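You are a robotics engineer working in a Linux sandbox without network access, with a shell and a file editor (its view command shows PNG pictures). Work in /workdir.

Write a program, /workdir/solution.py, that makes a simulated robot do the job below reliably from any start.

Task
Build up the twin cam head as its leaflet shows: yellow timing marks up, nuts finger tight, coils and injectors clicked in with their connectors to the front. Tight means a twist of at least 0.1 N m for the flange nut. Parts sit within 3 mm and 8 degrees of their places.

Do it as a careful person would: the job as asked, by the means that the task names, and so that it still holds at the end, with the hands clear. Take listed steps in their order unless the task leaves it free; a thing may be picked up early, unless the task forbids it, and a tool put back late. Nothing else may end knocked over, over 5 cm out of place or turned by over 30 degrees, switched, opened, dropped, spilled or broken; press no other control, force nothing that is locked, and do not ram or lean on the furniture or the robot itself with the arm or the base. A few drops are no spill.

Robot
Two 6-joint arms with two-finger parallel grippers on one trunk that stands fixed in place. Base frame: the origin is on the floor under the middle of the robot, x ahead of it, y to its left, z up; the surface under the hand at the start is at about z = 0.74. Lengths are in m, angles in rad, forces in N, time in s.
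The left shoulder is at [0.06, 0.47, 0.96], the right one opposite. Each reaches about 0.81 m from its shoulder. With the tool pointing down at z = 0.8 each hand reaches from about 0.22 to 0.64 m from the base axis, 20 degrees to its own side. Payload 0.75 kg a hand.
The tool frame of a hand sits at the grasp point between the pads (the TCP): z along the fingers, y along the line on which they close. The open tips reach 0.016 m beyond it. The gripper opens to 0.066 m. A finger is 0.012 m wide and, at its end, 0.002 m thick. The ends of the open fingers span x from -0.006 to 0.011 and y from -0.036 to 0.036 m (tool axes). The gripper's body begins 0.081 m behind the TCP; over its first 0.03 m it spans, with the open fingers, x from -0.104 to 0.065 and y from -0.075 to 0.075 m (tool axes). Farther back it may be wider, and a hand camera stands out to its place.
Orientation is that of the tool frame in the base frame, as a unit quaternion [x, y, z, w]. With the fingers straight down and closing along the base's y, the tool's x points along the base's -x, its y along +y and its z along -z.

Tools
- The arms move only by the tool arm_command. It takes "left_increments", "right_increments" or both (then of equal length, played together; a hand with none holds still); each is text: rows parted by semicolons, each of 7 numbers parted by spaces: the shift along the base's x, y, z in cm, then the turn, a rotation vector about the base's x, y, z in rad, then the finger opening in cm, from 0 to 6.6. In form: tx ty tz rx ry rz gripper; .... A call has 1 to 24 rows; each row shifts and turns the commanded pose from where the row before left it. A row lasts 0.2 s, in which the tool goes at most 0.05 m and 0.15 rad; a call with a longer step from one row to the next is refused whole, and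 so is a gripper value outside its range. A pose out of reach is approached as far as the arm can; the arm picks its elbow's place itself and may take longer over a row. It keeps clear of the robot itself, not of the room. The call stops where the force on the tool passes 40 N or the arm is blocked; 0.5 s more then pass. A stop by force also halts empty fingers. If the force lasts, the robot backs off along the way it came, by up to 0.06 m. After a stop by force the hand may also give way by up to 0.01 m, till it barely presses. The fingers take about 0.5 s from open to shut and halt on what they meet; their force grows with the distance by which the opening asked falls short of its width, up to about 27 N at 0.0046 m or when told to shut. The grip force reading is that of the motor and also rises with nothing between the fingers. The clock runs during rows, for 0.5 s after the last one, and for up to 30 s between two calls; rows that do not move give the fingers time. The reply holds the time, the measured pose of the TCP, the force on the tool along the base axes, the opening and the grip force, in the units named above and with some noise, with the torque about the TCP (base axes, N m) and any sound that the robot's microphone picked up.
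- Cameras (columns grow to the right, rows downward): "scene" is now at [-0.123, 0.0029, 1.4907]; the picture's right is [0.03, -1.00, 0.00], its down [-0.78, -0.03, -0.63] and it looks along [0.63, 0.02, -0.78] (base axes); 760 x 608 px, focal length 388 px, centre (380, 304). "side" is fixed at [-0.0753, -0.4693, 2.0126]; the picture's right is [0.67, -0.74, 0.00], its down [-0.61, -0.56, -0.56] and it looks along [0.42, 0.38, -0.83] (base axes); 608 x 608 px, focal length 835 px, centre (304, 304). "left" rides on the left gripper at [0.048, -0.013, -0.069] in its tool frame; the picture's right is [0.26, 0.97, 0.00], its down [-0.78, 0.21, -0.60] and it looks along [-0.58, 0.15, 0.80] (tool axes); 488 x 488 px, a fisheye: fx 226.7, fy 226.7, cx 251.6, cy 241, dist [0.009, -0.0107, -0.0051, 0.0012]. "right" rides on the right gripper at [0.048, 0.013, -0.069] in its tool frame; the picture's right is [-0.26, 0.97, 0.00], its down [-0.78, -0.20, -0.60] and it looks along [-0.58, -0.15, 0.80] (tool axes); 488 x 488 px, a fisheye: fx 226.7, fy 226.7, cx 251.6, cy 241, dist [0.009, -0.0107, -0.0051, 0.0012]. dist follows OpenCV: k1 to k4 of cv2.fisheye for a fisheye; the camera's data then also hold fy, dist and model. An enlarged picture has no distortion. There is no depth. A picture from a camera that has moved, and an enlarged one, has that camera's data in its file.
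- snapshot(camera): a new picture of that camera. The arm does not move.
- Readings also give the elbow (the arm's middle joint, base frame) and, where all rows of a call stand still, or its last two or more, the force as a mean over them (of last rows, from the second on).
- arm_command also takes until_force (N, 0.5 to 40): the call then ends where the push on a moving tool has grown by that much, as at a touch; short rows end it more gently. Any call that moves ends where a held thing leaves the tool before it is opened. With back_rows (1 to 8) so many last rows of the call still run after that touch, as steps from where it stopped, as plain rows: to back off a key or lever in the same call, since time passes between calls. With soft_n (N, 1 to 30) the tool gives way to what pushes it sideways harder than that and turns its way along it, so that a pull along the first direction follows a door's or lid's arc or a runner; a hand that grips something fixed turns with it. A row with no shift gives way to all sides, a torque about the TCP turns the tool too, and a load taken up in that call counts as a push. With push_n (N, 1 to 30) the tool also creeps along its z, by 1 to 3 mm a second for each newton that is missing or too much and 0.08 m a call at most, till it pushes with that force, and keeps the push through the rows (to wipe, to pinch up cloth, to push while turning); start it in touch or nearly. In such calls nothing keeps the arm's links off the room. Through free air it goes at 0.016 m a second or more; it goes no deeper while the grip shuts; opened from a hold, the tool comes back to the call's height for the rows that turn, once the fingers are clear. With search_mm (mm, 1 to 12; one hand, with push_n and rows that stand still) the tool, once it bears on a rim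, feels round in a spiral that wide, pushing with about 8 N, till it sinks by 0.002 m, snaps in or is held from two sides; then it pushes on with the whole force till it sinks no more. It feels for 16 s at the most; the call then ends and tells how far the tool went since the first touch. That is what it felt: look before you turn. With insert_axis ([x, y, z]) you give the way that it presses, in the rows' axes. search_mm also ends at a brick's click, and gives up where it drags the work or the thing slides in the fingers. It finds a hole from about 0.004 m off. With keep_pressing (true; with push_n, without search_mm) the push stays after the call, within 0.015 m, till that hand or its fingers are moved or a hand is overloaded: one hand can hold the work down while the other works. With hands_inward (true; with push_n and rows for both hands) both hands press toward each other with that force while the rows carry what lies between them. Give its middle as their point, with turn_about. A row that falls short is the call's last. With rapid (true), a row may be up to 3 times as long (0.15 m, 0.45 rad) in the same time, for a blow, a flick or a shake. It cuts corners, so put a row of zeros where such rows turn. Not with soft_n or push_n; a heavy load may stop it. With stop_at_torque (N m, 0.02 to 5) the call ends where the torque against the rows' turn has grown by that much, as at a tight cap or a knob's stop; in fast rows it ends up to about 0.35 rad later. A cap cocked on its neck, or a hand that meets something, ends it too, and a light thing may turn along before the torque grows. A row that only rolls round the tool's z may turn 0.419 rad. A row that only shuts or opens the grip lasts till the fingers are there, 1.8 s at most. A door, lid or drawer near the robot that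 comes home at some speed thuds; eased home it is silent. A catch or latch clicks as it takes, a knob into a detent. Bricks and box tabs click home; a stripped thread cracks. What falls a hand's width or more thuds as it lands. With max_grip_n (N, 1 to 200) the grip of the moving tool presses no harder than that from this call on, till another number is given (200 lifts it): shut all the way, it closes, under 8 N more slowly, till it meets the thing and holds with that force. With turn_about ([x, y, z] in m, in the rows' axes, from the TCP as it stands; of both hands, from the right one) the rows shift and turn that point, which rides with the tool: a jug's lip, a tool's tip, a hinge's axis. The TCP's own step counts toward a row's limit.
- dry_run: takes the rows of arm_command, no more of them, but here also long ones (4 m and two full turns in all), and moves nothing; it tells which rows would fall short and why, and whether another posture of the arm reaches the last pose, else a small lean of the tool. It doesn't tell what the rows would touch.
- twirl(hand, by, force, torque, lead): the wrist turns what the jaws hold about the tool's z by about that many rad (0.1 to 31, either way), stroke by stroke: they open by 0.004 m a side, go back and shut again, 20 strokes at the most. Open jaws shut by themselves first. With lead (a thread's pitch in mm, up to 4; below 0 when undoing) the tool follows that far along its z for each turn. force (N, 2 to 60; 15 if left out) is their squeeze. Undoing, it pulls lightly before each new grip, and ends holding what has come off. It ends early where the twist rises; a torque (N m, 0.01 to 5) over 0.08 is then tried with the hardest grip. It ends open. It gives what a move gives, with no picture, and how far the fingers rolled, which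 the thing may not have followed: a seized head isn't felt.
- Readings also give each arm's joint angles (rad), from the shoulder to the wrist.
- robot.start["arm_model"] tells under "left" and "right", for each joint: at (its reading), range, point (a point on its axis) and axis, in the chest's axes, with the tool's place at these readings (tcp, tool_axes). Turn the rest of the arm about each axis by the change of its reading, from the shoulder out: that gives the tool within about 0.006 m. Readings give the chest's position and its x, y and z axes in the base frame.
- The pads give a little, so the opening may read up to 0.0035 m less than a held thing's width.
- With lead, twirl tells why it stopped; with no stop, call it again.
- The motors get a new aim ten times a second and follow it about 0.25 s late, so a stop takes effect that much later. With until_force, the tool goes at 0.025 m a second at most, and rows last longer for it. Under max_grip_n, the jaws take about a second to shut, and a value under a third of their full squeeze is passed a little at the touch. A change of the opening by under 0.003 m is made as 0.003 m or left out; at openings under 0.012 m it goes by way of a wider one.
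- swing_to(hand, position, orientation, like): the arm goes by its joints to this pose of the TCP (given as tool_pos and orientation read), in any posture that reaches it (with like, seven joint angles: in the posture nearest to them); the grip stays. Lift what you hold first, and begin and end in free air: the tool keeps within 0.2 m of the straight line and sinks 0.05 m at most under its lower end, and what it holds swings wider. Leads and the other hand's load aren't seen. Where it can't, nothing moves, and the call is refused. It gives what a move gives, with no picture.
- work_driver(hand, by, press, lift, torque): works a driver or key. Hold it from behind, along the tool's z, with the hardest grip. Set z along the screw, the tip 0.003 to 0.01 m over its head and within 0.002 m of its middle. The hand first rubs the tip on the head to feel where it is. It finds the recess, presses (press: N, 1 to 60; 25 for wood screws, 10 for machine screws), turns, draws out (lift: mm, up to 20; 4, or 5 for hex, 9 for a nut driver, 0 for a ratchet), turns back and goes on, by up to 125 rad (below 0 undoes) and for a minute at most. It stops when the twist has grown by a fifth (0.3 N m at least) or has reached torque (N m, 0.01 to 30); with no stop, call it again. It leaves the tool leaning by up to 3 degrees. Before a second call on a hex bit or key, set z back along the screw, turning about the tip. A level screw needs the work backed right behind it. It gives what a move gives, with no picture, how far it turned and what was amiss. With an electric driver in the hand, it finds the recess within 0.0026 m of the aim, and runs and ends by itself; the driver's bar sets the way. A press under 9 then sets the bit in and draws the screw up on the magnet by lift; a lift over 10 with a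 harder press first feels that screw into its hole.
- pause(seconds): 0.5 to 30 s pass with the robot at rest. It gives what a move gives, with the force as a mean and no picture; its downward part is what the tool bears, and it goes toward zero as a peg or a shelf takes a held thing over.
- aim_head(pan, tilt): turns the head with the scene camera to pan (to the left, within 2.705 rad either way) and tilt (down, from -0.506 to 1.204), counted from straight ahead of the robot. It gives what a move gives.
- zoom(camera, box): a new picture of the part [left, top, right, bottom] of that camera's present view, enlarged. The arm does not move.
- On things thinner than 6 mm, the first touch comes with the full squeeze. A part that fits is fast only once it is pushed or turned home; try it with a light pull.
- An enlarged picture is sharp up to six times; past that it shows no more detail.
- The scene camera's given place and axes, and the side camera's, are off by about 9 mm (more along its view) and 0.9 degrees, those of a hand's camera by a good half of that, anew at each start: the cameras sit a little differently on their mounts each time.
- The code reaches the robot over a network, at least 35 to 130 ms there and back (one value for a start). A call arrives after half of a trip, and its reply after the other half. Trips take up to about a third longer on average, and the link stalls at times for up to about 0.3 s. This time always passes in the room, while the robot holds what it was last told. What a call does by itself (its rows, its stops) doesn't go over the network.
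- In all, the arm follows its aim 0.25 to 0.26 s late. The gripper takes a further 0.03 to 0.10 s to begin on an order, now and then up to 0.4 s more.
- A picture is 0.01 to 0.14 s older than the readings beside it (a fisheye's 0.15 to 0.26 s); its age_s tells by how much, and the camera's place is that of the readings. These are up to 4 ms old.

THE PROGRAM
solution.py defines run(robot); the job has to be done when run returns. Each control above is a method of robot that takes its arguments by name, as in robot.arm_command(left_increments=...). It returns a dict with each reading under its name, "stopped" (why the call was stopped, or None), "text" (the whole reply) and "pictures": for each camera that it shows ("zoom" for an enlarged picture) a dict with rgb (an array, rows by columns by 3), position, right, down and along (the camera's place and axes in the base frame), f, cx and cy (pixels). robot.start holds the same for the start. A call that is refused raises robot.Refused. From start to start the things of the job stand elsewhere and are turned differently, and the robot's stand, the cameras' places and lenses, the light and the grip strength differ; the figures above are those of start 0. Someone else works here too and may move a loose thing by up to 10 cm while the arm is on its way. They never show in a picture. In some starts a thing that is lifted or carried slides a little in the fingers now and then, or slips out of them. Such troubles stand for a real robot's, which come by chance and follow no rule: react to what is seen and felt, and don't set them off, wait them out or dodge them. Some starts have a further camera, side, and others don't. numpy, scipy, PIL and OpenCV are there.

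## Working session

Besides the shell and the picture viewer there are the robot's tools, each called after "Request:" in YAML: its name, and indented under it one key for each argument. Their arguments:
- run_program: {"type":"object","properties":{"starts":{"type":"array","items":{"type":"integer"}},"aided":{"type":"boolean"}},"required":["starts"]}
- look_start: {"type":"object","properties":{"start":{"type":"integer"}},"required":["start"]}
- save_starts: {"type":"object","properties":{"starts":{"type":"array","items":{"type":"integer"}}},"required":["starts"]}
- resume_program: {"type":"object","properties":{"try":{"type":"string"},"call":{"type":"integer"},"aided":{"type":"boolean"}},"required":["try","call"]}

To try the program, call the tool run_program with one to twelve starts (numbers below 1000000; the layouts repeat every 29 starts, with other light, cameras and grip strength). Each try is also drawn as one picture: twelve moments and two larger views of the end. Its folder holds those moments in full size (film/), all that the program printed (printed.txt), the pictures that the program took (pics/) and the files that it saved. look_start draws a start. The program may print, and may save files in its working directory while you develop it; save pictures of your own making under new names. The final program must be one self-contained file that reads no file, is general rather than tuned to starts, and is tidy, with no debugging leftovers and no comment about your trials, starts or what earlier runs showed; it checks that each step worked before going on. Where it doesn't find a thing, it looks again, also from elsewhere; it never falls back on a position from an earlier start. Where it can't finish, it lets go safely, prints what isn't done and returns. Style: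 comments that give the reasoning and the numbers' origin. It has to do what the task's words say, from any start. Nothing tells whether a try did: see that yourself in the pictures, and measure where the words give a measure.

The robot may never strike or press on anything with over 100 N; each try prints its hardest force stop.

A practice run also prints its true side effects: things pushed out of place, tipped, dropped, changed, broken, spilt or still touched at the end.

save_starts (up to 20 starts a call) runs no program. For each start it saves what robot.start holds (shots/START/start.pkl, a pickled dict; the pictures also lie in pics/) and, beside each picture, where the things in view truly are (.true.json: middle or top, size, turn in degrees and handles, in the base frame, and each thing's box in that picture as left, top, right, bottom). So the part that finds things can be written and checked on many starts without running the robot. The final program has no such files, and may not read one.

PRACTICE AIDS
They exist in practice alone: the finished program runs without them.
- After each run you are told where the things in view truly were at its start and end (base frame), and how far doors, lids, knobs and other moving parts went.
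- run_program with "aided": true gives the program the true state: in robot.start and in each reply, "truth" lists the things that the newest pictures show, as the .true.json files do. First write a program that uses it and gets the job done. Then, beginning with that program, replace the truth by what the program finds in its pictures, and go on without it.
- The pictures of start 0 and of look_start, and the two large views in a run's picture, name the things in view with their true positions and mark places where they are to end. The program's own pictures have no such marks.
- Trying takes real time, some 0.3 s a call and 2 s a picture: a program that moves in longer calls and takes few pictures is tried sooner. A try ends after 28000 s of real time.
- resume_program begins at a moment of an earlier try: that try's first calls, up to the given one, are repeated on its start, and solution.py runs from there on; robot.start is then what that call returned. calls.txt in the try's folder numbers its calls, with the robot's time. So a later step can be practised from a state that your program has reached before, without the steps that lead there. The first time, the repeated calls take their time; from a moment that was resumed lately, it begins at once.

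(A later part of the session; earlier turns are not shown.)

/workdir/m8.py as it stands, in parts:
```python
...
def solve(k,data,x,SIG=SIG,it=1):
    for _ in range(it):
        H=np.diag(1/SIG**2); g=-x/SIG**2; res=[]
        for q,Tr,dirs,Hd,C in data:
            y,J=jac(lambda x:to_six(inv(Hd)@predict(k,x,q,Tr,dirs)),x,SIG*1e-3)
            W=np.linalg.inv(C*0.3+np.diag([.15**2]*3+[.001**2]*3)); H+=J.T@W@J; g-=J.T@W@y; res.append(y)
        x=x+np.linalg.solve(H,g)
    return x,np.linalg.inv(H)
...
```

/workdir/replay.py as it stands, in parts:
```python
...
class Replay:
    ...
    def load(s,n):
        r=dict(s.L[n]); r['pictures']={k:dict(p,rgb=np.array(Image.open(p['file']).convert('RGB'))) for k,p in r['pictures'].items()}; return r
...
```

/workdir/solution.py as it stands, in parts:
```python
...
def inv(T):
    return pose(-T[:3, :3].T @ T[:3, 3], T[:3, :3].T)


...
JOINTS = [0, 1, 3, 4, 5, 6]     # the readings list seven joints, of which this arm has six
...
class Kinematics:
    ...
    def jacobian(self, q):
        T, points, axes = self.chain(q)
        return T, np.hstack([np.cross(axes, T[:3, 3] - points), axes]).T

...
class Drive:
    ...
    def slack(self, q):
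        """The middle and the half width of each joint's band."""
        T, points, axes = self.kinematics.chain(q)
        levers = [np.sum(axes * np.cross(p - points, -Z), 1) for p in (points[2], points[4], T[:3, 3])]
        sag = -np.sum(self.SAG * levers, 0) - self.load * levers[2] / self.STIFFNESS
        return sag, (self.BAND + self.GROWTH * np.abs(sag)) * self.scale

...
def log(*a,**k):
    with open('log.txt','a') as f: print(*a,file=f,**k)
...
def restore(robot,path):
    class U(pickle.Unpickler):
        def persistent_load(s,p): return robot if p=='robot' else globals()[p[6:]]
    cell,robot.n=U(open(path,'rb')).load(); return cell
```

```bash
cd /workdir && cat src/c_shapes.py src/d_kin.py src/g_plan.py src/g_survey.py; cat exp/base.py exp/full.py exp/r1.py logwrap.py
```

```text
# ---------------------------------------------------------------- the kit
# All sizes were measured in enlarged pictures from several sides.  The head's frame stands on
# the bench under its middle: x from inlet to exhaust, y towards the sprockets' end.

DECK = 84.0         # the face with the tappet bores
SADDLE = 110.0      # the camshafts' axis, and the face that the bridges sit on
STUD_TIP = 137.5
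WELL_TOP = 104.0    # the coils' tubes
BOSS_TOP = 63.0     # the injectors' bosses
TAPPET_HEIGHT, BRIDGE_HEIGHT, NUT_HEIGHT = 24.0, 18.0, 13.0
NUT_FLATS, PITCH = 13.0, 1.25
INJECTOR_LENGTH, COIL_LENGTH = 63.5, 106.1
BORES = [(x, y) for x in (45, -45) for y in (-62, -26, 26, 62)]
STUDS = [(x, y) for y in (-95, 95) for x in (70, -70)]
WELLS = [(0, -44), (0, 44)]
PORTS = [(-100.5, -44), (-100.5, 44)]
LABEL_X = 73.0      # the INLET and EXHAUST labels lie this far either side of the middle


def head_shape():
    s = Shape(4)
    s.slab((-95, 95), (-144.6, 144.6), (0, 7), 9)
    s.slab((-84.8, 84.8), (-107.8, 107.8), (7, DECK), 9)
    for x, y in BORES:
        s.circle((x, y, DECK), 15)
    for x, y in STUDS:
        s.rod((x, y, SADDLE), (x, y, STUD_TIP - 1), 4, rims=(False, False))
        s.circle((x, y, STUD_TIP), 3.1)
        s.circle((np.sign(x) * 84, np.sign(y) * 134, 11.7), 4.9)        # the plate's bolts
    for x, y in WELLS:
        s.rod((x, y, DECK), (x, y, WELL_TOP), 13.9, rims=(False, True))
        s.circle((x, y, WELL_TOP), 10.8)
    for x, y in PORTS:
        s.slab((-112.8, -80), (y - 21.9, y + 21.9), (24, BOSS_TOP), 7)
        s.circle((x, y, BOSS_TOP), 7.2)
        s.circle((-115.5, y, 35.2), 9, X)
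    for side in (-1, 1):
        s.outline(rectangle((side * LABEL_X - 8, side * LABEL_X + 8), (-38, 38), DECK))
        ys = sorted((side * 86, side * 104))        # a bearing wall with its two saddles
        s.box((-80, 80), ys, (DECK, 98), edges=False)
        for xs in ((-80, -57.6), (-32.4, 32.4), (57.6, 80)):
            s.box(xs, ys, (98, SADDLE), edges=False)
            s.outline(rectangle(xs, ys, SADDLE))
        for y in ys:
            s.line((-80, y, DECK), (-80, y, SADDLE))
    ys = (-118, -111)                               # the red plate, slotted for the camshafts' tails
    s.box((-66, 66), ys, (60, 99), edges=False)
    for xs in ((-66, -51.3), (-38.6, 38.6), (51.3, 66)):
        s.box(xs, ys, (99, 114.2), edges=False)
        s.outline(rectangle(xs, ys, 114.2))
    s.outline([(-66, -118, 114), (-66, -118, 60), (66, -118, 60), (66, -118, 114)], closed=False)
    s.outline([(-66, -111, 114), (-66, -111, 60), (-66, -118, 60)], closed=False)
    return s.done()


def tray_shape():
    s = Shape(5)
    s.slab((-52, 52), (-106, 106), (0, 6.4), 5)
    return s.done()


def stand_shape():
    """The stand of the coils and injectors."""
    s = Shape(5)
    s.slab((-22, 22), (-106, 106), (0, 19.2), 5)
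    return s.done()


def cradle_shape():
    """The cradle of the camshafts."""
    s = Shape(5)
    s.box((-55.8, 55.8), (-100, 100), (0, 3), edges=False)
    s.outline(rectangle((-55.8, 55.8), (-100, 100), 3))
    for ys in ((-100, -90), (90, 100)):
        s.box((-56, 56), ys, (3, 21), edges=False)
        for xs in ((-56, -44.6), (-19.4, 19.4), (44.6, 56)):
            s.box(xs, ys, (21, 33.8), edges=False)
            s.outline(rectangle(xs, ys, 33.8))
        for y in ys:
            s.line((-56, y, 3), (-56, y, 33.8))
    return s.done()


def tappet_shape():
    """Origin in the middle of its foot."""
    s = Shape(2.5)
    s.rod(0.7 * Z, (TAPPET_HEIGHT - 0.3) * Z, 13.95)
    s.circle(TAPPET_HEIGHT * Z, 10)         # the shim
    return s.done()


def camshaft_shape():
    """Origin in the middle of the coloured band, y towards the sprocket, z to the timing mark."""
    s = Shape(3)
    s.rod(-11 * Y, 11 * Y, 10.5)
    for side in (-1, 1):
        for a, b in ((11.5, 19.7), (32.3, 55.7), (68.3, 80)):
            s.rod(side * a * Y, side * b * Y, 10.4, rims=(False, False))
        s.rod(side * 80 * Y, side * 84 * Y, 14.5)                               # thrust collar
        s.rod(side * 85 * Y, side * 104.6 * Y, 11.3, rims=(False, True))        # journal
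        heel = [(side * 15.2 * np.cos(a), 0, 15.2 * np.sin(a)) for a in np.linspace(-2.1, 2.1, 9)]
        nose = [(side * (6.7 * np.cos(a) - 16), 0, 6.7 * np.sin(a)) for a in np.linspace(2.1, 4.18, 4)]
        for middle in (side * 26, side * 62):
            ring = np.array(heel + nose) + (middle - 6.3) * Y
            s.prism(ring, 12.6 * Y, edges=False)
            s.outline(ring)
            s.outline(ring + 12.6 * Y)
    s.rod(105 * Y, 118 * Y, 10.4, rims=(False, False))
    s.rod(118 * Y, 126 * Y, 28, rims=(False, False), sides=False)               # sprocket
    s.outline(rectangle((-3, 3), (117.7, 126.3), 29.3))                         # timing mark
    s.box((-4.1, 4.1), (-122, -108), (-10, 10))                                 # flat tail
    return s.done()


def bridge_shape():
    """Origin in the middle of its underside, x along it."""
    s = Shape(4)
    s.box((-80, 80), (-9, 9), (0, BRIDGE_HEIGHT), edges=False)
    s.outline(rectangle((-80, 80), (-9, 9), BRIDGE_HEIGHT))
    for end in (-1, 1):
        s.circle((end * 70, 0, BRIDGE_HEIGHT), 4.3)
        s.line((end * 80, -9, 0), (end * 80, 9, 0))
        for y in (-9, 9):
            s.line((end * 80, y, 0), (end * 80, y, BRIDGE_HEIGHT))
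            s.line((end * 57, y, 0), (end * 80, y, 0))
            s.line((0, y, 0), (end * 33, y, 0))
    return s.done()


def nut_shape():
    """Origin under the flange; two of its flats face along y."""
    s = Shape(1.8)
    ring, rise = polygon(1.7 * Z, NUT_FLATS / np.sqrt(3), 6), 11 * Z
    s.prism(ring, rise, edges=False)
    for corner in ring:
        s.line(corner, corner + rise)
    s.outline(polygon(12.9 * Z, 12 / np.sqrt(3), 6))       # the top, inside its chamfer
    s.circle(NUT_HEIGHT * Z, 4.75)
    s.rod(0.2 * Z, 1.35 * Z, 8.6, sides=False)
    return s.done()


def injector_shape():
    """Origin in the middle of its top; the connector points along -x."""
    s = Shape(2)
    s.rod(-10 * Z, 0 * Z, 6, rims=(False, True), sides=False)
    s.rod(-45.6 * Z, -10.4 * Z, 8.7)
    s.box((-21, -8), (-6.5, 6.5), (-26.9, -16.2))
    s.rod(-INJECTOR_LENGTH * Z, -45.6 * Z, 6.6, rims=(True, False))
    return s.done()


def coil_shape():
    """Origin in the middle of its top; the connector points along -x."""
    s = Shape(3)
    s.box((-14.5, 14.5), (-14.5, 14.5), (-20, -0.7), edges=False)
    s.outline(rectangle((-13, 13), (-13, 13), 0))
    s.box((-29, -14.5), (-8.5, 8.5), (-16.1, -5.5))
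    s.rod(-43.5 * Z, -20 * Z, 13.35, rims=(True, False))
    s.rod(-COIL_LENGTH * Z, -43.5 * Z, 10.5, rims=(True, False))
    return s.done()


def finger_shape(side):
    """The finger on that side of the hand's y; origin in the middle of its tip's inner edge."""
    def section(back):
        return np.array([(5.2 + 0.193 * back, side * 0.094 * back, -back),
                         (5.2 + 0.193 * back, side * (0.4 + 0.488 * back), -back),
                         (-5.2 - 0.339 * back, side * (0.4 + 0.488 * back), -back),
                         (-5.2 - 0.339 * back, side * 0.094 * back, -back)])
    s = Shape(2)
    tip, middle, root = section(0), section(38), section(52)
    for a, b in ((tip[1], middle[1]), (tip[3], middle[3]), (tip[0], tip[3])):
        s.line(a, b)
    for x in (2.7, -8.5):       # the window in the finger
        s.line((-1.4, side * 1.8, -17.7), (x, side * 3.8, -38))
    s.solid(tip + (0, -side * 0.4, 0.4), root + (0.6, -side * 0.4, 0))
    s.solid(root, root - 45 * Z)
    return s.done()


# ---------------------------------------------------------------- kinematics

JOINTS = [0, 1, 3, 4, 5, 6]     # the readings list seven joints, of which this arm has six
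DOWN = np.diag([-1.0, 1.0, -1.0])


def aim(azimuth, tilt=0.0):
    """Fingers closing level, tipped from straight down towards the azimuth."""
    return rot(azimuth * Z) @ rot(-tilt * Y) @ DOWN


def azimuth_of(hand):
    return np.arctan2(-hand[0, 1], hand[1, 1])


class Kinematics:
    def __init__(self, model, chest):
        self.at = np.array(model["at"])[JOINTS]
        self.low, self.high = np.array(model["range"])[JOINTS].T
        self.points = apply(chest, np.array(model["point"])[JOINTS] * 1000)
        self.axes = unit(np.array(model["axis"])[JOINTS]) @ chest[:3, :3].T
        self.crosses = np.array([np.cross(axis, np.eye(3)).T for axis in self.axes])
        self.tool = chest @ pose(np.array(model["tcp"]) * 1000, squared(np.array(model["tool_axes"]).T))
        self.shoulder = self.points[1]

    def bearing(self, point):
        return np.arctan2(*(point - self.shoulder)[1::-1])

    def chain(self, q):
        """The tool's pose at these joint angles, and a point on each joint's axis and its direction."""
        T, points, axes = np.eye(4), [], []
        for point, axis, K, angle in zip(self.points, self.axes, self.crosses, q - self.at):
            points.append(apply(T, point))
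            axes.append(T[:3, :3] @ axis)
            R = np.eye(3) + np.sin(angle) * K + (1 - np.cos(angle)) * K @ K
            T = T @ pose(point - R @ point, R)
        return T @ self.tool, np.array(points), np.array(axes)

    def forward(self, q):
        return self.chain(q)[0]

    def jacobian(self, q):
        T, points, axes = self.chain(q)
        return T, np.hstack([np.cross(axes, T[:3, 3] - points), axes]).T

    def inverse(self, goal, q):
        """Joint angles near q that reach the goal, or None."""
        q, weight = np.array(q, float), np.array([1, 1, 1, 200, 200, 200.0])
        for _ in range(60):
            T, J = self.jacobian(q)
            miss, J = weight * difference(goal, T), J * weight[:, None]
            if np.abs(miss).max() < 0.005:
                return q if np.all((q > self.low) & (q < self.high)) else None
            step = np.linalg.solve(J.T @ J + np.eye(6) * (0.01 + np.linalg.norm(miss)), J.T @ miss)
            q += step / max(1, np.abs(step).max() / 0.4)
        return None


# ---------------------------------------------------------------- room for the hand

BENCH = 740.0
FARTHEST = 740.0    # the hands reach nothing on the bench beyond this x


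def box_points(xs, ys, zs, step=15):
    lines = [np.linspace(a, b, int(abs(b - a) / step) + 2) for a, b in (xs, ys, zs)]
    points = np.array(list(itertools.product(*lines)))
    return points[np.any((points == points.min(0)) | (points == points.max(0)), 1)]


def hand_points(arm, opening):
    """Points on the hand's skin: the fingers, their rail, the fisheye and the bracket opposite."""
    points = []
    for side, back in itertools.product((-1, 1), (0, 4, 8, 13, 19, 26, 34, 43, 52, 65, 80)):
        front, rear = 5.2 + 0.193 * back, -5.2 - 0.339 * back
        for x, y in itertools.product(np.linspace(front, rear, 4), (0.094 * back, 0.8 + 0.488 * back)):
            points.append((x, side * (opening / 2 + y), -back))
    lens = arm.camera.T[1, 3]
    return np.vstack([points, box_points((-45, 22), (-75, 75), (-130, -96)), box_points((-110, -45), (-30, 30), (-150, -96)),
                      box_points((30, 54), (lens - 14, lens + 14), (-96, -78)), box_points((22, 60), (lens - 20, lens + 20), (-125, -96))])


def skin(body):
    """Points on a body's edges and round faces, in its parent's frame."""
    rows = body.shape.rows
    round_rows = rows[rows[:, 7] > 0]
    rings = [polygon(r[:3], r[7], 6, r[3:6]) for r in round_rows]
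    return apply(body.T, np.vstack([rows[rows[:, 7] == 0, :3], *rings]))


def clearance(points, bodies, most=30.0, bench=True):
    """The least distance from these points to the bodies and the bench."""
    least = min(most, points[:, 2].min() - BENCH) if bench else most
    for body in bodies:
        local = apply(inv(body.world), points)
        low, high = local.min(0), local.max(0)
        for normals, offsets, middle, radius in body.shape.solids:
            if np.linalg.norm(middle - np.clip(middle, low, high)) < radius + least:
                least = min(least, (local @ normals.T - offsets).max(1).min())
    return least


def posture(arm, hand):
    """The joints for this pose of the hand, with the elbow up and the wrist bent down."""
    away = hand[:3, 3] - arm.kinematics.shoulder
    waist = np.arctan2(away[1], away[0]) * arm.kinematics.axes[0][2]
    roll = wrap(np.arctan2(away[1], away[0]) - np.arctan2(-hand[0, 1], hand[1, 1])) * arm.kinematics.axes[0][2]
    return arm.joints_for(hand, np.array([waist, 0.4, 1.4, 0, 0.9, roll]))


def ease(arm, hand):
    """How comfortably the arm reaches a pose: 1 well, 0 barely, less not at all.  A stretched elbow
    and a straight wrist both blow up the scatter of the commands, and the robot keeps the wrist
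    (215 mm behind the fingertips) out of the 170 mm in front of its trunk."""
    q = posture(arm, hand)
    if q is None:
        return -1.0
    return min((q[2] - 0.35) / 0.45, (q[4] - 0.15) / 0.35, (2.3 - abs(q[3])) / 0.5, (2.85 - abs(q[5])) / 0.4,
               (arm.kinematics.high[1] - 0.05 - q[1]) / 0.1, (apply(hand, -215 * Z)[0] - 175) / 30, 1.0)


def within_reach(arm, hand):
    """This pose, tipped about the fingertips as little as makes it easy to reach."""
    away = hand[:3, 3] - arm.kinematics.shoulder
    axis = unit(np.cross(away, Z))
    poses = [moved(hand, np.r_[0, 0, 0, axis * angle * DEG]) for angle in (0, 3, -3, 6, -6, 10, -10, 15, -15, 21, -21, 28, -28)]
    return next((T for T in poses if ease(arm, T) > 0.2), hand)


def travel(arm, goal, obstacles, **options):
    """Up, across and down to the goal, no higher than clears the obstacles."""
    points = hand_points(arm, max(arm.width, arm.opening))
    if arm.held:
        points = np.vstack([points, skin(arm.held)])
    obstacles = [b for b in obstacles if b is not arm.held]
    start = arm.hand.T
    for height in np.arange(min(start[2, 3], goal[2, 3]), 1100, 15):
        a, b = (within_reach(arm, shift(z=height - T[2, 3]) @ T) if T[2, 3] < height else T for T in (start, goal))
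        way = difference(b, a)
        n = int(np.linalg.norm(way[:3]) / 15 + np.linalg.norm(way[3:]) / 0.1) + 2
        if all(clearance(apply(moved(a, way * s), points), obstacles) > 12 for s in np.linspace(0, 1, n)):
            break
    stops = [T for T in (a, b) if T is not start and T is not goal]
    return arm.go(*stops, goal, **options)


# ---------------------------------------------------------------- finding things on the bench

class Plan:
    """A view redrawn from straight above, on level planes at any height, as a field of edge directions."""

    def __init__(self, view, middle, reach, step):
        self.view, self.middle, self.step = view, np.array([*middle[:2], 0.0]), step
        self.size = cv2.getOptimalDFTSize(int(2 * reach / step))
        line = (np.arange(self.size) - self.size // 2) * step
        self.points = self.middle + np.dstack([*np.meshgrid(line, line), np.zeros((self.size, self.size))])
        pixel = np.linalg.norm(self.middle + BENCH * Z - view.camera.world[:3, 3]) / view.f
        self.image = cv2.GaussianBlur(view.smooth, (0, 0), max(0.3, 0.35 * step / pixel))
        self.spectra = {}

    def spectrum(self, level):
        if level not in self.spectra:
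            pixels = self.view.project(self.points + level * Z)
            field = edge_field(sample(self.image, pixels), 0.9) * self.view.contains(pixels)[..., None]
            self.spectra[level] = fft2(field[..., 0] + 1j * field[..., 1])
        return self.spectra[level]

    def scores(self, bodies):
        """How well the bodies, which stand at the plan's middle, show at each of its points.  An edge
        is drawn into the nearest of a few levels, so that perspective holds all over the plan."""
        eye, layer = self.view.camera.world[:3, 3], 6 * self.step
        edges = [Edges(self.view, body, bodies) for body in bodies]
        points, directions = (np.vstack(part) for part in zip(*[edge_points(e.body, self.view, e.rows) for e in edges]))
        levels = BENCH + layer * np.round((points[:, 2:] - BENCH) / layer)
        flat, ahead = (eye + (p - eye) * (levels - eye[2]) / (p[:, 2:] - eye[2]) for p in (points, points + directions))
        across = (ahead - flat) @ (-1j, 1, 0)
        weights = np.concatenate([e.rows[:, 6] for e in edges]) * across ** 2 / np.maximum(np.abs(across), 1e-6)
        cells = np.round((flat - self.middle)[:, 1::-1] / self.step).astype(int) % self.size
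        total = 0
        for level in np.unique(levels):
            stencil, chosen = np.zeros((self.size, self.size), np.complex64), levels[:, 0] == level
            np.add.at(stencil, tuple(cells[chosen].T), weights[chosen])
            total = total + self.spectrum(level) * np.conj(fft2(stencil))
        return ifft2(total).real / np.abs(weights).sum()

    def candidates(self, bodies, rests, count):
        """The likeliest poses of the first body, which the others ride on, with their scores.
        `rests` are the ways that it may stand, as poses on the bench under the origin."""
        scores = []
        for rest in rests:
            bodies[0].T = shift(*self.middle) @ rest
            scores.append(self.scores(bodies))
        best, which = np.max(scores, 0), np.argmax(scores, 0)
        peaks = np.argwhere(best == cv2.dilate(best, np.ones((7, 7), np.uint8)))
        peaks = sorted(map(tuple, peaks), key=lambda cell: -best[cell])[:count]
        return [(best[cell], shift(*self.points[cell]) @ rests[which[cell]]) for cell in peaks]


def standing(step, period=360, rest=np.eye(4)):
    """On the bench, turned in steps of so many degrees; those that face the robot come first."""
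    return [shift(z=BENCH) @ turn(angle * DEG * Z) @ rest for angle in sorted(np.arange(-period / 2, period / 2, step), key=abs)]


def level_doubts(T, across, round, up=0.01):
    """The doubts, in its own axes, of a thing at T that can only slide and turn on the bench."""
    axes = block_diag(T[:3, :3], T[:3, :3])
    return axes.T @ as_covariance([across, across, up, 0.002 * up, 0.002 * up, round]) @ axes


def locate(plans, bodies, rests, others, count=5, up=0.01, near=None):
    """Put the first body, which the others ride on, where the plans' views show them best, and tell how
    well.  Places inside or behind the other things, or out of the hands' reach, are passed over, and so
    are those farther from a point than `near` (the point and the distance) allows."""
    first, views = bodies[0], [plan.view for plan in plans]
    tried, best = [], (0.0, first.T)
    for score, first.T in sorted((c for plan in plans for c in plan.candidates(bodies, rests, 40)), key=lambda c: -c[0]):
        middle = skin(first).mean(0)
        if near and np.linalg.norm((middle - near[0])[:2]) > near[1]:
            continue
        if (middle[0] < FARTHEST and all(np.linalg.norm(middle - p) > 6 for p in tried)
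                and not hidden(middle[None], views[0].camera.world[:3, 3], others)[0]):
            tried.append(middle)
            quality = Fit(views, bodies, {first: level_doubts(first.T, 3, 0.1, up)}, others, (4, 2.5, 1.5, 1, 1)).quality()
            log('   candidate', first.name, '%.2f %.2f' % (score, quality), first.T[:3, 3].round(), round(yaw_of(first.T) / DEG))
            best = max(best, (quality, first.T), key=lambda b: b[0])
            if len(tried) == count:
                break
    quality, first.T = best
    return quality


class Scene:
    """The head's camera.  Its given place is some mm and a degree off, till the kit has put that right."""

    DOUBTS = [9, 9, 12] + [0.9 * DEG] * 3

    def __init__(self, robot, pan, tilt):
        self.robot = robot
        robot.aim_head(pan=pan, tilt=tilt)
        picture = robot.snapshot(camera="scene")["pictures"]["scene"]
        self.given = camera_pose(picture)
        self.camera = Body("scene camera", self.given)
        self.wide = View(picture, self.camera)

    def view(self, middle, reach):
        """An enlarged picture that reaches so far to either side of that point."""
        middle = np.array(middle, float)
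        ends = self.wide.project(middle + np.outer((-reach, reach), Y))
        return zoom(self.robot, "scene", self.wide, self.wide.project(middle), np.clip(np.ptp(ends[:, 0]), 110, 600))

    def tiles(self):
        """Three pictures of all the bench that the hands reach, with the points that they are centred on."""
        return [(self.view((520, y, BENCH + 30), 300), (520, y)) for y in (380, 0, -380)]

    def level(self, views, fixtures, bodies):
        """Correct the camera, and the fixtures with it, so that these stand flat on the bench."""
        for fixture in fixtures:
            flat = pose((*fixture.T[:2, 3], BENCH), rot(yaw_of(fixture.T) * Z))
            if len(fixtures) == 1:
                self.camera.T = flat @ inv(fixture.T) @ self.camera.T
            fixture.T = flat
        free = {self.camera: self.DOUBTS} | dict.fromkeys(fixtures, [30, 30, 0, 0, 0, 0.1])
        return Fit(views, bodies, free, doubts=(7, 5, 3, 2, 1.5, 1, 1), ties={self.camera: self.given}).quality()


def draw(view,fit,scale=1.5):
    im=cv2.resize(view.rgb,None,fx=scale,fy=scale,interpolation=cv2.INTER_CUBIC)
    for e in fit.edges:
        if e.view is not view: continue
        for p,a,o,s in zip(e.pixels,e.along,e.offset,e.strength):
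            c=(0,255,0) if abs(o)<1 and s>0.15 else (255,0,255)
            p1=((p+0.5-a*1.2)*scale-0.5)*16; p2=((p+0.5+a*1.2)*scale-0.5)*16
            cv2.line(im,tuple(np.round(p1).astype(int)),tuple(np.round(p2).astype(int)),c,1,cv2.LINE_AA,4)
    return im
NSHOW=[0]; DUMP=(); CELL=[None]
def show(fit,tag):
    vs=list(dict.fromkeys(e.view for e in fit.edges)); NSHOW[0]+=1; log('  [v%03d]'%NSHOW[0],end='')
    if vs and DUMP and tag in DUMP:
        v=vs[-1]; b=[e.body for e in fit.edges if e.body.name==tag and e.body in fit.free]
        if b: pickle.dump(dict(pic=dict(rgb=v.rgb,f=v.f,cx=v.centre[0],cy=v.centre[1],dist=v.dist,model='fisheye' if v.dist is not None else ''),cam=v.camera.world,part=b[0].world,
            fingers=[f.world for a in (CELL[0].left,CELL[0].right) for f in a.fingers]),open('d%03d_%s.pkl'%(NSHOW[0],tag),'wb'))
    if vs: cv2.imwrite('v%03d_%s.jpg'%(NSHOW[0],tag),np.hstack([draw(v,fit,732/v.rgb.shape[0])[:730] for v in vs])[...,::-1])
def six(d): return np.r_[d[:3],d[3:]/DEG].round(2)
def nut_truth(c,arm,at):
    if 'truth' not in c.robot.start: return ''
    at=apply(shift(595,125,740)@inv(c.head.T),at)
    tr=[t for t in c.robot.snapshot(camera=arm.side).get('truth',[]) if 'flange nut' in t['name']]
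    if not tr: return None
    t=min(tr,key=lambda t:np.linalg.norm(np.array(t['centre'])*1000-at)); return np.array(t['centre'])*1000-at,t['tilt'],t['yaw']
def film(c,tag,at,reach=120):
    v=c.scene.view(at,reach); NSHOW[0]+=1; cv2.imwrite('v%03d_%s.jpg'%(NSHOW[0],tag),v.rgb[...,::-1])
def whole(c,first=0,last=99,skip=()):
    CELL[0]=c; bad=[]
    for k,s in enumerate(c.steps()):
        if first<=k<=last and k not in skip:
            try: c.do(*s)
            except Trouble as t:
                print('FAILED',k,t); log('FAILED',k,t); bad.append(k)
                if len(bad)>2 or 8<=k<=11: break
            checkpoint(c,'s%02d'%k)
    c.park(c.left,c.right); film(c,'end',c.head.T[:3,3]+100*Z,170); print('ALL DONE' if not bad else 'NOT DONE',bad)
def truth_of(c,part):
    if 'truth' not in c.robot.start: return ''
    at=apply(shift(595,125,740)@inv(c.head.T),part.centre); key={'camshaft':'camshaft','tappet':'tappet','bridge':'bridge','nut':'flange nut'}.get(part.name,part.name)
    r=c.robot.snapshot(camera='scene'); NSHOW[0]+=1; cv2.imwrite('v%03d_trouble.jpg'%NSHOW[0],np.asarray(r['pictures']['scene']['rgb'])[...,::-1])
    tr=sorted([t for t in r.get('truth',[]) if key in t['name']],key=lambda t:np.linalg.norm(np.array(t['centre'])*1000-at))[:2]
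    return 'v%03d'%NSHOW[0],at.round(),[(np.array(t['centre'])*1000,t['tilt'],t['yaw']) for t in tr]
def experiment(robot):
    c=Job(robot); c.survey(); c.calibrate(); checkpoint(c,'cal'); whole(c)
DUMP=('injector','coil')
def experiment(robot):
    c=restore(robot,'/workdir/runs/044_start0/ck_s16.pkl')
    for n in c.nuts: n.shape=Nut.shape
    whole(c,17)


# ---- development only
import pickle, time, traceback
np.set_printoptions(precision=2, suppress=True, linewidth=200)
LOG=[]
class Logged:
    def __init__(s,robot): s._r=robot; s.start=robot.start; s.Refused=robot.Refused; s.n=0; s.add('start',{},robot.start)
    def add(s,name,kw,r):
        d={k:v for k,v in r.items() if k not in('pictures',)}; d['call']=name; d['kw']=kw; d['n']=s.n
        d['pictures']={k:{a:b for a,b in p.items() if a!='rgb'} for k,p in r.get('pictures',{}).items()}
        LOG.append(d)
    def __getattr__(s,name):
        f=getattr(s._r,name)
        def call(**kw):
            r=f(**kw); s.n+=1; s.add(name,kw,r); return r
        return call
def log(*a,**k):
    with open('log.txt','a') as f: print(*a,file=f,**k)
def note(**kw): LOG[-1].setdefault('notes',{}).update(kw)
def run(robot):
    try: experiment(Logged(robot))
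    except Exception: print(traceback.format_exc())
    finally: pickle.dump(LOG,open('log.pkl','wb'))
class _P(pickle.Pickler):
    def persistent_id(s,o):
        if isinstance(o,Logged): return 'robot'
        if isinstance(o,type) and globals().get(o.__name__) is o and o.__module__==__name__: return 'class '+o.__name__
    def reducer_override(s,o):
        if type(o).__module__==__name__ and not isinstance(o,(type,Logged)) and hasattr(o,'__dict__') and not callable(o): return (object.__new__,(type(o),),o.__dict__)
        return NotImplemented
def checkpoint(cell,name):
    with open('ck_%s.pkl'%name,'wb') as f: _P(f).dump((cell,cell.robot.n))
    log('== checkpoint',name,'call',cell.robot.n)

def restore(robot,path):
    class U(pickle.Unpickler):
        def persistent_load(s,p): return robot if p=='robot' else globals()[p[6:]]
    cell,robot.n=U(open(path,'rb')).load(); return cell
```

```bash
cd /workdir/runs && for s in 2 5 7 9 10 11 12 13 14 6 8 1; do echo "--- $s"; grep -E "===== click_in|press [0-9]+ \[|STOPPED|TROUBLE|LOST" 046_start$s/log.txt | awk '/click_in \(0, -44/{f=1} f' | head -22 | cut -c1-170; done 2>/dev/null | head -150
```

```text
--- 2
===== click_in (0, -44, 104.0) attempt 0 t 2380.5 call 1304
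TROUBLE the fingers do not get to the coil ('v162', array([648., 385., 797.]), [])
===== click_in (0, -44, 104.0) attempt 1 t 2405.2 call 1319
   press 10 [-1.32 -0.37  1.04  0.11 -0.14 -0.05] [ 2.2 -1.1 10.1] None
   press 16 [-1.75  0.09  1.04  0.1  -0.31 -0.33] [ 2.3 -1.2 12.3] None
   press 22 [-1.61  0.09  0.96  0.12 -0.3  -0.37] [ 20.1 -15.5  19.5] None
   press 26 [-1.71  0.32  0.81  0.16 -0.33 -0.4 ] [12.2 -8.6 19.3] None
   STOPPED stopped in row 4 (left hand): the force on the tool passed its limit at 40 N (the readings are from after the stop); the commanded pose is now the measured one
   press 30 [-2.08  0.99  1.25  0.14 -0.35 -0.34] [-5.4  4.7 -0.3] None
TROUBLE the coil did not click ('v168', array([587.,  81., 838.]), [])
===== click_in (0, -44, 104.0) attempt 2 t 2467.9 call 1361
   press 10 [-0.28  0.03  0.51 -0.18  0.1   0.23] [ 1.2 -1.7 11. ] None
   press 16 [-0.44  0.05  0.36 -0.26  0.19  0.28] [ 12.8 -10.7  14.5] None
   press 22 [-0.6   0.15  0.23 -0.54  0.12  0.48] [ 18.  -13.3  20.3] None
   press 26 [-0.84  0.32  0.05 -0.53  0.17  0.57] [ 6.  -3.3 19.6] None
   press 30 [-0.77  0.26 -0.04 -0.51  0.18  0.52] [ 20.6 -16.6  23.5] None
   press 33 [-1.1   0.25 -0.44 -0.7   0.31  0.69] [ 14.6 -11.9  24.2] None
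   press 36 [ -6.81  -0.46 -10.03  -0.62   1.75   0.99] [ 18.5 -13.   24.6] snap
===== click_in (0, 44, 104.0) attempt 0 t 2540.2 call 1406
   press 10 [-0.93 -0.31  1.74  0.06 -0.08 -0.3 ] [ 9.1 -4.8 11.4] None
   press 16 [-1.46 -0.42  1.54  0.35 -0.08 -0.4 ] [ 5.1 -4.  12.9] None
   press 22 [-1.58 -0.5   1.44  0.51 -0.08 -0.46] [ 16.3 -10.6  19.4] None
--- 5
===== click_in (0, -44, 104.0) attempt 0 t 4219.2 call 2804
   press 10 [-0.6   0.45  0.86 -0.43  0.11  0.39] [10.2 -9.1 12.2] None
   press 16 [-1.11  0.58  0.79 -0.83  0.1   0.34] [ 8.9 -7.1 14.6] None
   press 22 [-1.16  0.59  0.58 -1.1   0.36  0.43] [ 13.4 -10.3  19.6] None
   press 26 [-1.22  0.63  0.41 -1.36  0.62  0.43] [ 8.1 -3.1 22.7] None
   STOPPED stopped in row 4 (left hand): the force on the tool passed its limit at 40 N (the readings are from after the stop); the commanded pose is now the measured one
   press 30 [-1.55  0.63  0.83 -1.59  0.74  0.54] [-5.1  3.7 -0.2] None
TROUBLE the coil did not click ('v399', array([587.,  81., 838.]), [(array([649., 325., 796.]), 0, -90.0)])
===== click_in (0, -44, 104.0) attempt 1 t 4283.5 call 2849
   press 10 [-1.55 -0.    1.   -0.1   0.09  0.36] [ 5.2 -4.1  9.6] None
   press 16 [-1.73  0.51  1.02 -0.53  0.22  0.76] [ 8.1 -5.2 14.1] None
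   press 22 [-1.74  0.48  0.88 -0.56  0.24  0.82] [12.4 -8.9 18.2] None
   press 26 [-1.75  0.65  0.76 -0.91  0.39  1.01] [ 18.2 -11.9  22. ] None
   STOPPED stopped in row 4 (left hand): the force on the tool passed its limit at 40 N (the readings are from after the stop); the commanded pose is now the measured one
   press 30 [-2.1   0.61  1.21 -1.47  0.39  0.95] [-5.9  7.  -0.7] None
TROUBLE the coil did not click ('v405', array([587.,  81., 838.]), [])
===== click_in (0, -44, 104.0) attempt 2 t 4365.3 call 2903
   press 10 [-0.16  0.65  1.05 -0.35 -0.43  0.33] [ 7.7 -7.5 11.7] None
   press 16 [-1.29  0.99  0.87 -0.61 -0.45  0.43] [ 15.4 -12.8  15.1] None
   press 22 [-1.17  0.88  0.6  -1.04 -0.51  0.54] [ 21.4 -16.4  19.9] None
   press 26 [-1.31  1.09  0.47 -1.3  -0.55  0.4 ] [ 19.  -13.1  21.3] None
   STOPPED stopped in row 4 (left hand): the force on the tool passed its limit at 40 N (the readings are from after the stop); the commanded pose is now the measured one
--- 7
===== click_in (0, -44, 104.0) attempt 0 t 3907.0 call 2372
   press 10 [-1.27  1.01  1.21 -0.3  -0.05 -0.07] [ 7.2 -6.   9.4] None
   press 16 [-1.32  1.19  1.18 -0.39 -0.04 -0.05] [ 14.3 -12.3  15.7] None
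   press 22 [-1.36  1.36  1.16 -0.57 -0.01  0.08] [ 17.  -11.2  19.8] None
   press 26 [-1.18  1.66  1.15 -1.02  0.31  0.09] [ 16.8 -12.9  22.7] None
   STOPPED stopped in row 4 (left hand): the force on the tool passed its limit at 40 N (the readings are from after the stop); the commanded pose is now the measured one
   press 30 [-0.93  0.96  0.85 -1.35  0.49 -0.04] [ 3.6 -4.4 -0.1] None
TROUBLE the coil did not click ('v323', array([587.,  81., 838.]), [])
===== click_in (0, -44, 104.0) attempt 1 t 3970.3 call 2414
   press 10 [-0.6   0.55  1.1  -0.23 -0.08  0.22] [ 7.3 -4.7 10.8] None
   press 16 [-0.97  1.42  1.2  -0.65  0.1   0.65] [ 12.2 -10.1  14.6] None
   press 22 [-1.11  1.7   1.02 -1.07  0.12  0.76] [ 19.5 -15.2  20.7] None
   press 26 [-1.14  1.75  1.03 -1.28  0.22  0.68] [ 8.7 -5.3 22.8] None
   press 30 [-1.26  1.88  0.84 -1.45  0.36  0.75] [ 21.5 -16.9  27.2] None
   STOPPED stopped in row 4 (left hand): the force on the tool passed its limit at 40 N (the readings are from after the stop); the commanded pose is now the measured one
   press 33 [-1.46  1.01  0.35 -1.87  0.65  0.8 ] [ 0.4  1.6 -0.1] None
TROUBLE the coil did not click ('v329', array([587.,  81., 838.]), [])
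===== click_in (0, -44, 104.0) attempt 2 t 4042.9 call 2461
   press 10 [-1.22  0.05  1.06  0.1   0.39  0.31] [ 4.5 -4.3  9.7] None
   press 16 [-1.57  0.78  1.05 -0.21  0.84  0.73] [ 2.1  0.6 13.4] None
   press 22 [-1.82  1.11  1.13 -0.57  1.19  0.86] [ 17.2 -11.9  17.7] None
   press 26 [-2.07  1.36  1.04 -0.75  1.48  0.83] [13.2 -8.4 20.2] None
--- 9
===== click_in (0, -44, 104.0) attempt 0 t 2590.0 call 1505
   press 10 [-0.18  0.47  1.35 -0.12 -0.08  0.2 ] [ 4.7 -4.6 12.4] None
   press 16 [-0.02  1.52  1.34 -0.47  0.24  0.83] [10.9 -8.3 16.7] None
   press 22 [-0.4   2.05  1.31 -1.06  0.49  1.3 ] [ 14.7 -12.2  20.6] None
   press 26 [-0.33  2.26  1.33 -1.2   0.57  1.29] [12.3 -7.9 22.8] None
   STOPPED stopped in row 4 (left hand): the force on the tool passed its limit at 40 N (the readings are from after the stop); the commanded pose is now the measured one
   press 30 [-0.59  1.37  1.45 -1.69  0.56  1.14] [ 1.2 -0.1  0.4] None
TROUBLE the coil did not click ('v173', array([587.,  81., 838.]), [])
===== click_in (0, -44, 104.0) attempt 1 t 2655.8 call 1552
TROUBLE the coil is nowhere to be seen ('v175', array([587.,  81., 838.]), [])
===== click_in (0, -44, 104.0) attempt 2 t 2662.1 call 1559
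TROUBLE the coil is nowhere to be seen ('v177', array([587.,  81., 838.]), [])
===== click_in (0, -44, 104.0) attempt 3 t 2662.1 call 1565
TROUBLE the coil is nowhere to be seen ('v179', array([587.,  81., 838.]), [])
===== click_in (0, 44, 104.0) attempt 0 t 2662.1 call 1571
   press 10 [-0.11  0.64  0.77  0.02 -0.1   0.43] [ 6.8 -4.2 10.8] None
   press 16 [-0.57  0.9   0.95 -0.23 -0.12  0.8 ] [ 7.6 -3.5 15.9] None
   press 22 [-0.76  1.22  0.07 -0.63  0.11  1.31] [11.2 -5.3 16.5] snap
--- 10
===== click_in (0, -44, 104.0) attempt 0 t 4644.1 call 2814
   press 10 [-0.49  0.98  1.3  -0.34 -0.38  0.32] [0.4 1.2 9.4] None
   press 16 [-0.8   1.52  1.22 -0.72 -0.33  0.85] [ 15.5 -12.4  15.5] None
   press 22 [-0.83  1.75  1.31 -0.7  -0.31  0.87] [ 14.4 -10.   18.4] None
   press 26 [-0.86  1.9   1.34 -0.91 -0.09  0.81] [ 9.  -4.5 21.6] None
   press 30 [-0.77  2.06  1.05 -1.44  0.32  1.07] [ 9.  -3.6 24.9] None
   STOPPED stopped in row 4 (left hand): the force on the tool passed its limit at 40 N (the readings are from after the stop); the commanded pose is now the measured one
   press 33 [-1.08  1.28  1.09 -1.82  0.43  0.96] [ 0.7 -0.1 -1.1] None
TROUBLE the coil did not click ('v403', array([587.,  81., 838.]), [])
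===== click_in (0, -44, 104.0) attempt 1 t 4712.8 call 2861
   press 10 [-0.98  0.68  1.95 -0.21 -0.14  0.39] [ 6.7 -6.6 12.1] None
   press 16 [-1.27  1.29  1.91 -0.53  0.05  0.75] [ 6.7 -5.1 15. ] None
   press 22 [-1.48  1.78  1.94 -1.06  0.25  1.17] [ 21.  -15.9  18.5] None
   press 26 [-1.43  1.95  1.73 -1.62  0.55  1.33] [ 9.7 -4.4 21. ] None
   STOPPED stopped in row 4 (left hand): the force on the tool passed its limit at 40 N (the readings are from after the stop); the commanded pose is now the measured one
   press 30 [-1.51  1.26  1.63 -2.12  0.78  1.43] [ 1.6 -2.   0.5] None
TROUBLE the coil did not click ('v412', array([587.,  81., 838.]), [])
===== click_in (0, -44, 104.0) attempt 2 t 4830.7 call 2942
   press 10 [-0.17  0.47  1.33  0.09 -0.   -0.01] [ 4.3 -2.  12.1] None
   press 16 [-0.52  1.46  1.74 -0.35  0.13  0.37] [10.8 -8.8 17.2] None
   press 22 [-0.71  1.87  1.5  -0.7   0.31  0.53] [ 11.9 -10.1  21. ] None
   press 26 [-0.82  1.93  1.2  -1.2   0.7   0.69] [ 7.5 -3.2 24.4] None
--- 11
===== click_in (0, -44, 104.0) attempt 0 t 3498.0 call 2114
   press 10 [ 0.45  0.02  0.8  -0.02 -0.29 -0.02] [ 5.2 -5.9 13. ] None
   press 16 [-0.02  0.56  0.68 -0.21 -0.03  0.36] [ 9.4 -9.1 16.8] None
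   press 22 [-0.04  0.74  0.36 -0.34  0.07  0.49] [ 5.7 -3.  20.9] None
   press 26 [-0.4   0.96  0.16 -0.58  0.46  0.78] [ 8.3 -5.8 22.6] None
   press 30 [-0.44  0.96  0.11 -0.64  0.59  0.78] [12.3 -7.7 26.5] None
   STOPPED stopped in row 4 (left hand): the force on the tool passed its limit at 48 N (the readings are from after the stop); the commanded pose is now the measured one
   press 33 [-0.63  0.5  -0.45 -0.89  0.63  0.8 ] [ 1.9 -1.8  0.6] snap
===== click_in (0, 44, 104.0) attempt 0 t 3570.9 call 2163
   press 10 [-0.06  0.52  0.42 -0.39 -0.17 -0.15] [ 4.8 -0.9  8.7] None
   press 16 [-0.03  0.71  0.14 -0.52 -0.2  -0.11] [ 7.  -3.8 15.2] None
   press 22 [-0.16  0.86 -0.1  -0.66 -0.16 -0.1 ] [15.6 -9.9 21.5] None
   press 26 [-0.1   1.27 -0.31 -0.78 -0.12  0.14] [ 17.9 -10.7  24. ] None
   press 30 [ 0.36  0.76 -1.29 -1.04 -0.22  0.03] [ 20.7 -12.1  24.5] snap
--- 12
===== click_in (0, -44, 104.0) attempt 0 t 4479.6 call 2878
   press 10 [ 0.16  0.76  0.69 -0.14 -0.14 -0.05] [11.7 -9.1 11.2] None
   press 16 [-0.1   0.99  0.54 -0.43  0.11  0.1 ] [ 5.2 -3.3 13.6] None
   press 22 [-0.06  0.98  0.43 -0.57  0.42  0.19] [ 13.3 -11.5  20.1] None
   press 26 [-0.17  1.19  0.31 -0.6   0.62  0.14] [ 9.1 -5.4 21.2] None
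   press 30 [-0.34  0.88  0.16 -0.86  0.95  0.05] [13.6 -8.1 25.2] None
   press 33 [-0.75  0.83 -0.07 -1.23  1.41  0.19] [11.7 -5.8 23.6] None
   press 36 [-4.73  0.31 -5.86 -1.45  2.75  0.21] [ 21.6 -16.   25. ] snap
===== click_in (0, 44, 104.0) attempt 0 t 4545.7 call 2924
   press 10 [ 0.03  0.63  0.63 -0.09 -0.21  0.17] [-1.8  2.5  9.1] None
   press 16 [-0.02  0.66  0.57 -0.07 -0.18  0.18] [ 8.6 -4.3 15.7] None
   press 22 [-0.24  0.87  0.24 -0.24  0.02  0.24] [ 3.9 -2.4 20.8] None
   press 26 [-0.53  0.96  0.13 -0.36  0.19  0.34] [ 9.9 -6.5 23.2] None
   press 30 [-0.59  1.04  0.13 -0.35  0.2   0.34] [ 21.3 -10.7  26.2] None
   STOPPED stopped in row 4 (left hand): the force on the tool passed its limit at 40 N (the readings are from after the stop); the commanded pose is now the measured one
   press 33 [-0.54  0.39 -0.59 -0.59  0.19  0.36] [-1.   0.2 -3. ] snap
--- 13
===== click_in (0, -44, 104.0) attempt 0 t 4935.9 call 3042
   press 10 [ 0.09  0.92  0.84 -0.37 -0.11  0.71] [ 7.3 -7.5 12.3] None
   press 16 [-0.42  0.98  0.69 -0.44  0.05  0.82] [ 9.1 -8.6 14.7] None
   press 22 [-0.49  1.32  0.54 -0.72  0.25  0.96] [ 9.8 -6.5 20.6] None
   press 26 [-0.36  0.59 -0.29 -1.1   0.23  0.82] [ 22.7 -18.9  21.9] snap
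===== click_in (0, 44, 104.0) attempt 0 t 5003.1 call 3088
```

```bash
cd /workdir && cat t3.py | head -20; cat sub.py; cat calls.py; cat lg.sh; grep -n "checkpoint" runs/046_start7/log.txt | tail -6
```

```text
from solution import *
class R: pass
c=restore(R(),f'runs/044_start0/ck_s16.pkl'); arm=c.left
for part,z,rim in ((c.injectors[1],-27,(*PORTS[1],BOSS_TOP)),(c.coils[0],-14,(*WELLS[0],WELL_TOP)),(c.coils[1],-14,(*WELLS[1],WELL_TOP))):
  print(part.name,part.T[:3,3])
  mouth=c.head.T@shift(*rim)@shift(z=part.length); seat=shift(z=-part.depth)@mouth
  for az in (0,-15,-30,15):
    for tilt in (20,25,30,35,40,45):
        out=[]
        for T in (part.T,mouth,seat):
            h=T@hold((0,0,z),tilt,az); P=apply(h,hand_points(arm,part.opening-3))
            cl=[(clearance(P,[b],15),b.name) for b in c.others(part)+[Body('self',T,part.shape)]]
            out.append('%.2f %.1f %-8s'%(ease(arm,h),*min(cl)))
        if az==0 or part.name=='injector': print(az,tilt,*out)
  part.T=seat
def sub(f,a,b):
    s=open(f).read(); assert s.count(a)==1,(f,a,s.count(a)); open(f,'w').write(s.replace(a,b))
def between(f,a,b,new):
    s=open(f).read(); i=s.index(a); j=s.index(b,i) if b else len(s); open(f,'w').write(s[:i]+new+s[j:])
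import pickle,sys,numpy as np
np.set_printoptions(precision=2,suppress=True,linewidth=220)
L=pickle.load(open(f'runs/{sys.argv[1]}/log.pkl','rb')); a,b=int(sys.argv[2]),int(sys.argv[3])
for d in L:
    if a<=d['n']<=b and d['call']=='arm_command':
        side='left' if 'left_increments' in d['kw'] else 'right'
        rows=np.array([[float(v) for v in r.split()] for r in d['kw'][side+'_increments'].split(';')])
        sl=d.get('notes',{}).get('slide')
        print(d['n'],side[0],len(rows),'cmd',rows[:,:3].sum(0)*10,'pos',np.array(d[side+'_tool_pos'])*1000,'F',d[side+'_force'],'q',np.array(d[side+'_joint angles'])[[0,1,3,4,5,6]],'w %.1f'%(d[side+'_gripper_width']*1000),('want %s got %s'%(sl[0],sl[2]) if sl else ''),d['stopped'] or '',d.get('heard',''))
#!/bin/bash
# lg.sh RUN : compact log
grep -v "candidate" runs/$1/log.txt | sed 's/np.float64//g; s/np.True_/T/g; s/np.False_/F/g; s/array//g' | cut -c1-135 | awk '/^  stroke [0-9].*back/{printf "%s/%s/%s ",$2,$4,$6; next}{print}' | cut -c1-240
859:== checkpoint s14 call 1535
1242:== checkpoint s15 call 2299
1264:== checkpoint s16 call 2334
1286:== checkpoint s17 call 2372
1393:== checkpoint s18 call 2525
1424:== checkpoint s19 call 2569
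```

```bash
cd /workdir && cat > t4.py <<'E'
from solution import *
import pickle
class R: pass
c=restore(R(),'runs/046_start7/ck_s17.pkl'); arm=c.left; d=arm.drive
L=pickle.load(open('runs/046_start7/log.pkl','rb'))
for e in L:
    if 2400<=e['n']<=2412 and e['call']=='arm_command':
        q=np.array(e['left_joint angles'])[JOINTS]; T,J=arm.kinematics.jacobian(q); sag,band=d.slack(q)
        W=np.r_[e['left_force'],np.array(e['left_ft_torque'])*1000]
        print(e['n'],q,'F',W[:3],W[3:].round(),'spring/band',(J.T@W/d.STIFFNESS/band))
print('band',band,'fric Nm',band*d.STIFFNESS/1000)
for k in range(6):
    t=np.zeros(6); t[k]=band[k]*d.STIFFNESS[k]; print(k,np.linalg.solve(J.T,t))
print('spring for 30 N down',J.T@np.r_[0,0,-30,0,0,0]/d.STIFFNESS, 'stiff',np.linalg.eigvalsh(np.linalg.inv(J@np.diag(1/d.STIFFNESS)@J.T)[:3,:3]))
E
python3 t4.py
```

```text
2400 [ 0.78  0.87  0.85 -0.59  0.99  1.05] F [ 11.  -11.3  -2. ] [200. 380.  30.] spring/band [  6.48   0.22  -1.29   1.93 -32.54  -2.8 ]
2401 [ 0.78  0.87  0.87 -0.6   0.96  1.07] F [ 1.4 -0.7  1.9] [120. 250.  20.] spring/band [-0.76 -0.26 -0.51 -2.41 -1.88 -1.63]
2402 [ 0.78  0.87  0.89 -0.61  0.95  1.08] F [-3.9  2.1  1.8] [140. 310.  50.] spring/band [ 1.4  -0.14  0.34  2.81 11.59 -1.39]
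2403 [ 0.78  0.87  0.9  -0.61  0.94  1.08] F [ 7.2 -6.   9.4] [  10. -390.  -60.] spring/band [  1.69  -1.71  -3.84 -19.69 -33.44  -1.16]
2404 [ 0.78  0.87  0.9  -0.61  0.94  1.08] F [ 14.3 -12.3  15.7] [270.  60. 100.] spring/band [  3.28  -2.73  -6.42 -28.72 -54.9   -2.44]
2405 [ 0.78  0.87  0.9  -0.61  0.94  1.09] F [ 17.  -11.2  19.8] [  70. -330. -210.] spring/band [ -1.9   -3.51  -7.9  -41.78 -65.74  -4.96]
2406 [ 0.77  0.86  0.91 -0.59  0.94  1.08] F [ 16.8 -12.9  22.7] [ 230. -280.  130.] spring/band [  0.67  -3.95  -8.69 -42.58 -67.89  -1.15]
2407 [ 0.77  0.86  0.9  -0.59  0.93  1.08] F [ 3.6 -4.4 -0.1] [ 60. 190. -40.] spring/band [  3.77  -0.03  -0.65   1.09 -12.53  -1.7 ]
2408 [ 0.77  0.86  0.91 -0.59  0.93  1.08] F [-5.   5.9  6. ] [ -80. -210. -140.] spring/band [-4.04 -0.89 -0.58 -8.49 10.64 -1.35]
2409 [ 0.77  0.86  0.91 -0.59  0.93  1.08] F [-0.4  0.4  0.9] [-100.  -10. -100.] spring/band [ 0.17 -0.15 -0.2  -0.37 -1.15 -0.31]
2410 [ 0.77  0.84  0.86 -0.56  0.99  1.03] F [ 0.5 -0.8 -4.6] [ -50. -110.    0.] spring/band [0.9  0.7  0.97 5.46 0.67 0.8 ]
band [0.01 0.02 0.01 0.   0.   0.  ] fric Nm [0.26 4.07 1.53 0.07 0.07 0.04]
0 [ -0.32  -0.33  -0.    50.94 -49.19  40.93]
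1 [  15.37  -14.83   -2.84 2301.16 2018.63 1906.68]
2 [  -10.88    10.5     -3.13 -1617.93 -2078.05 -1349.56]
3 [  0.12  -0.04   0.07 -31.    97.41 -24.01]
4 [ 0.16 -0.25  0.17 86.07 88.24 71.44]
5 [ -0.14   0.03  -0.07 -19.   -53.26  37.02]
spring for 30 N down [0.   0.07 0.05 0.07 0.06 0.  ] stiff [ 0.22  0.78 30.8 ]
```

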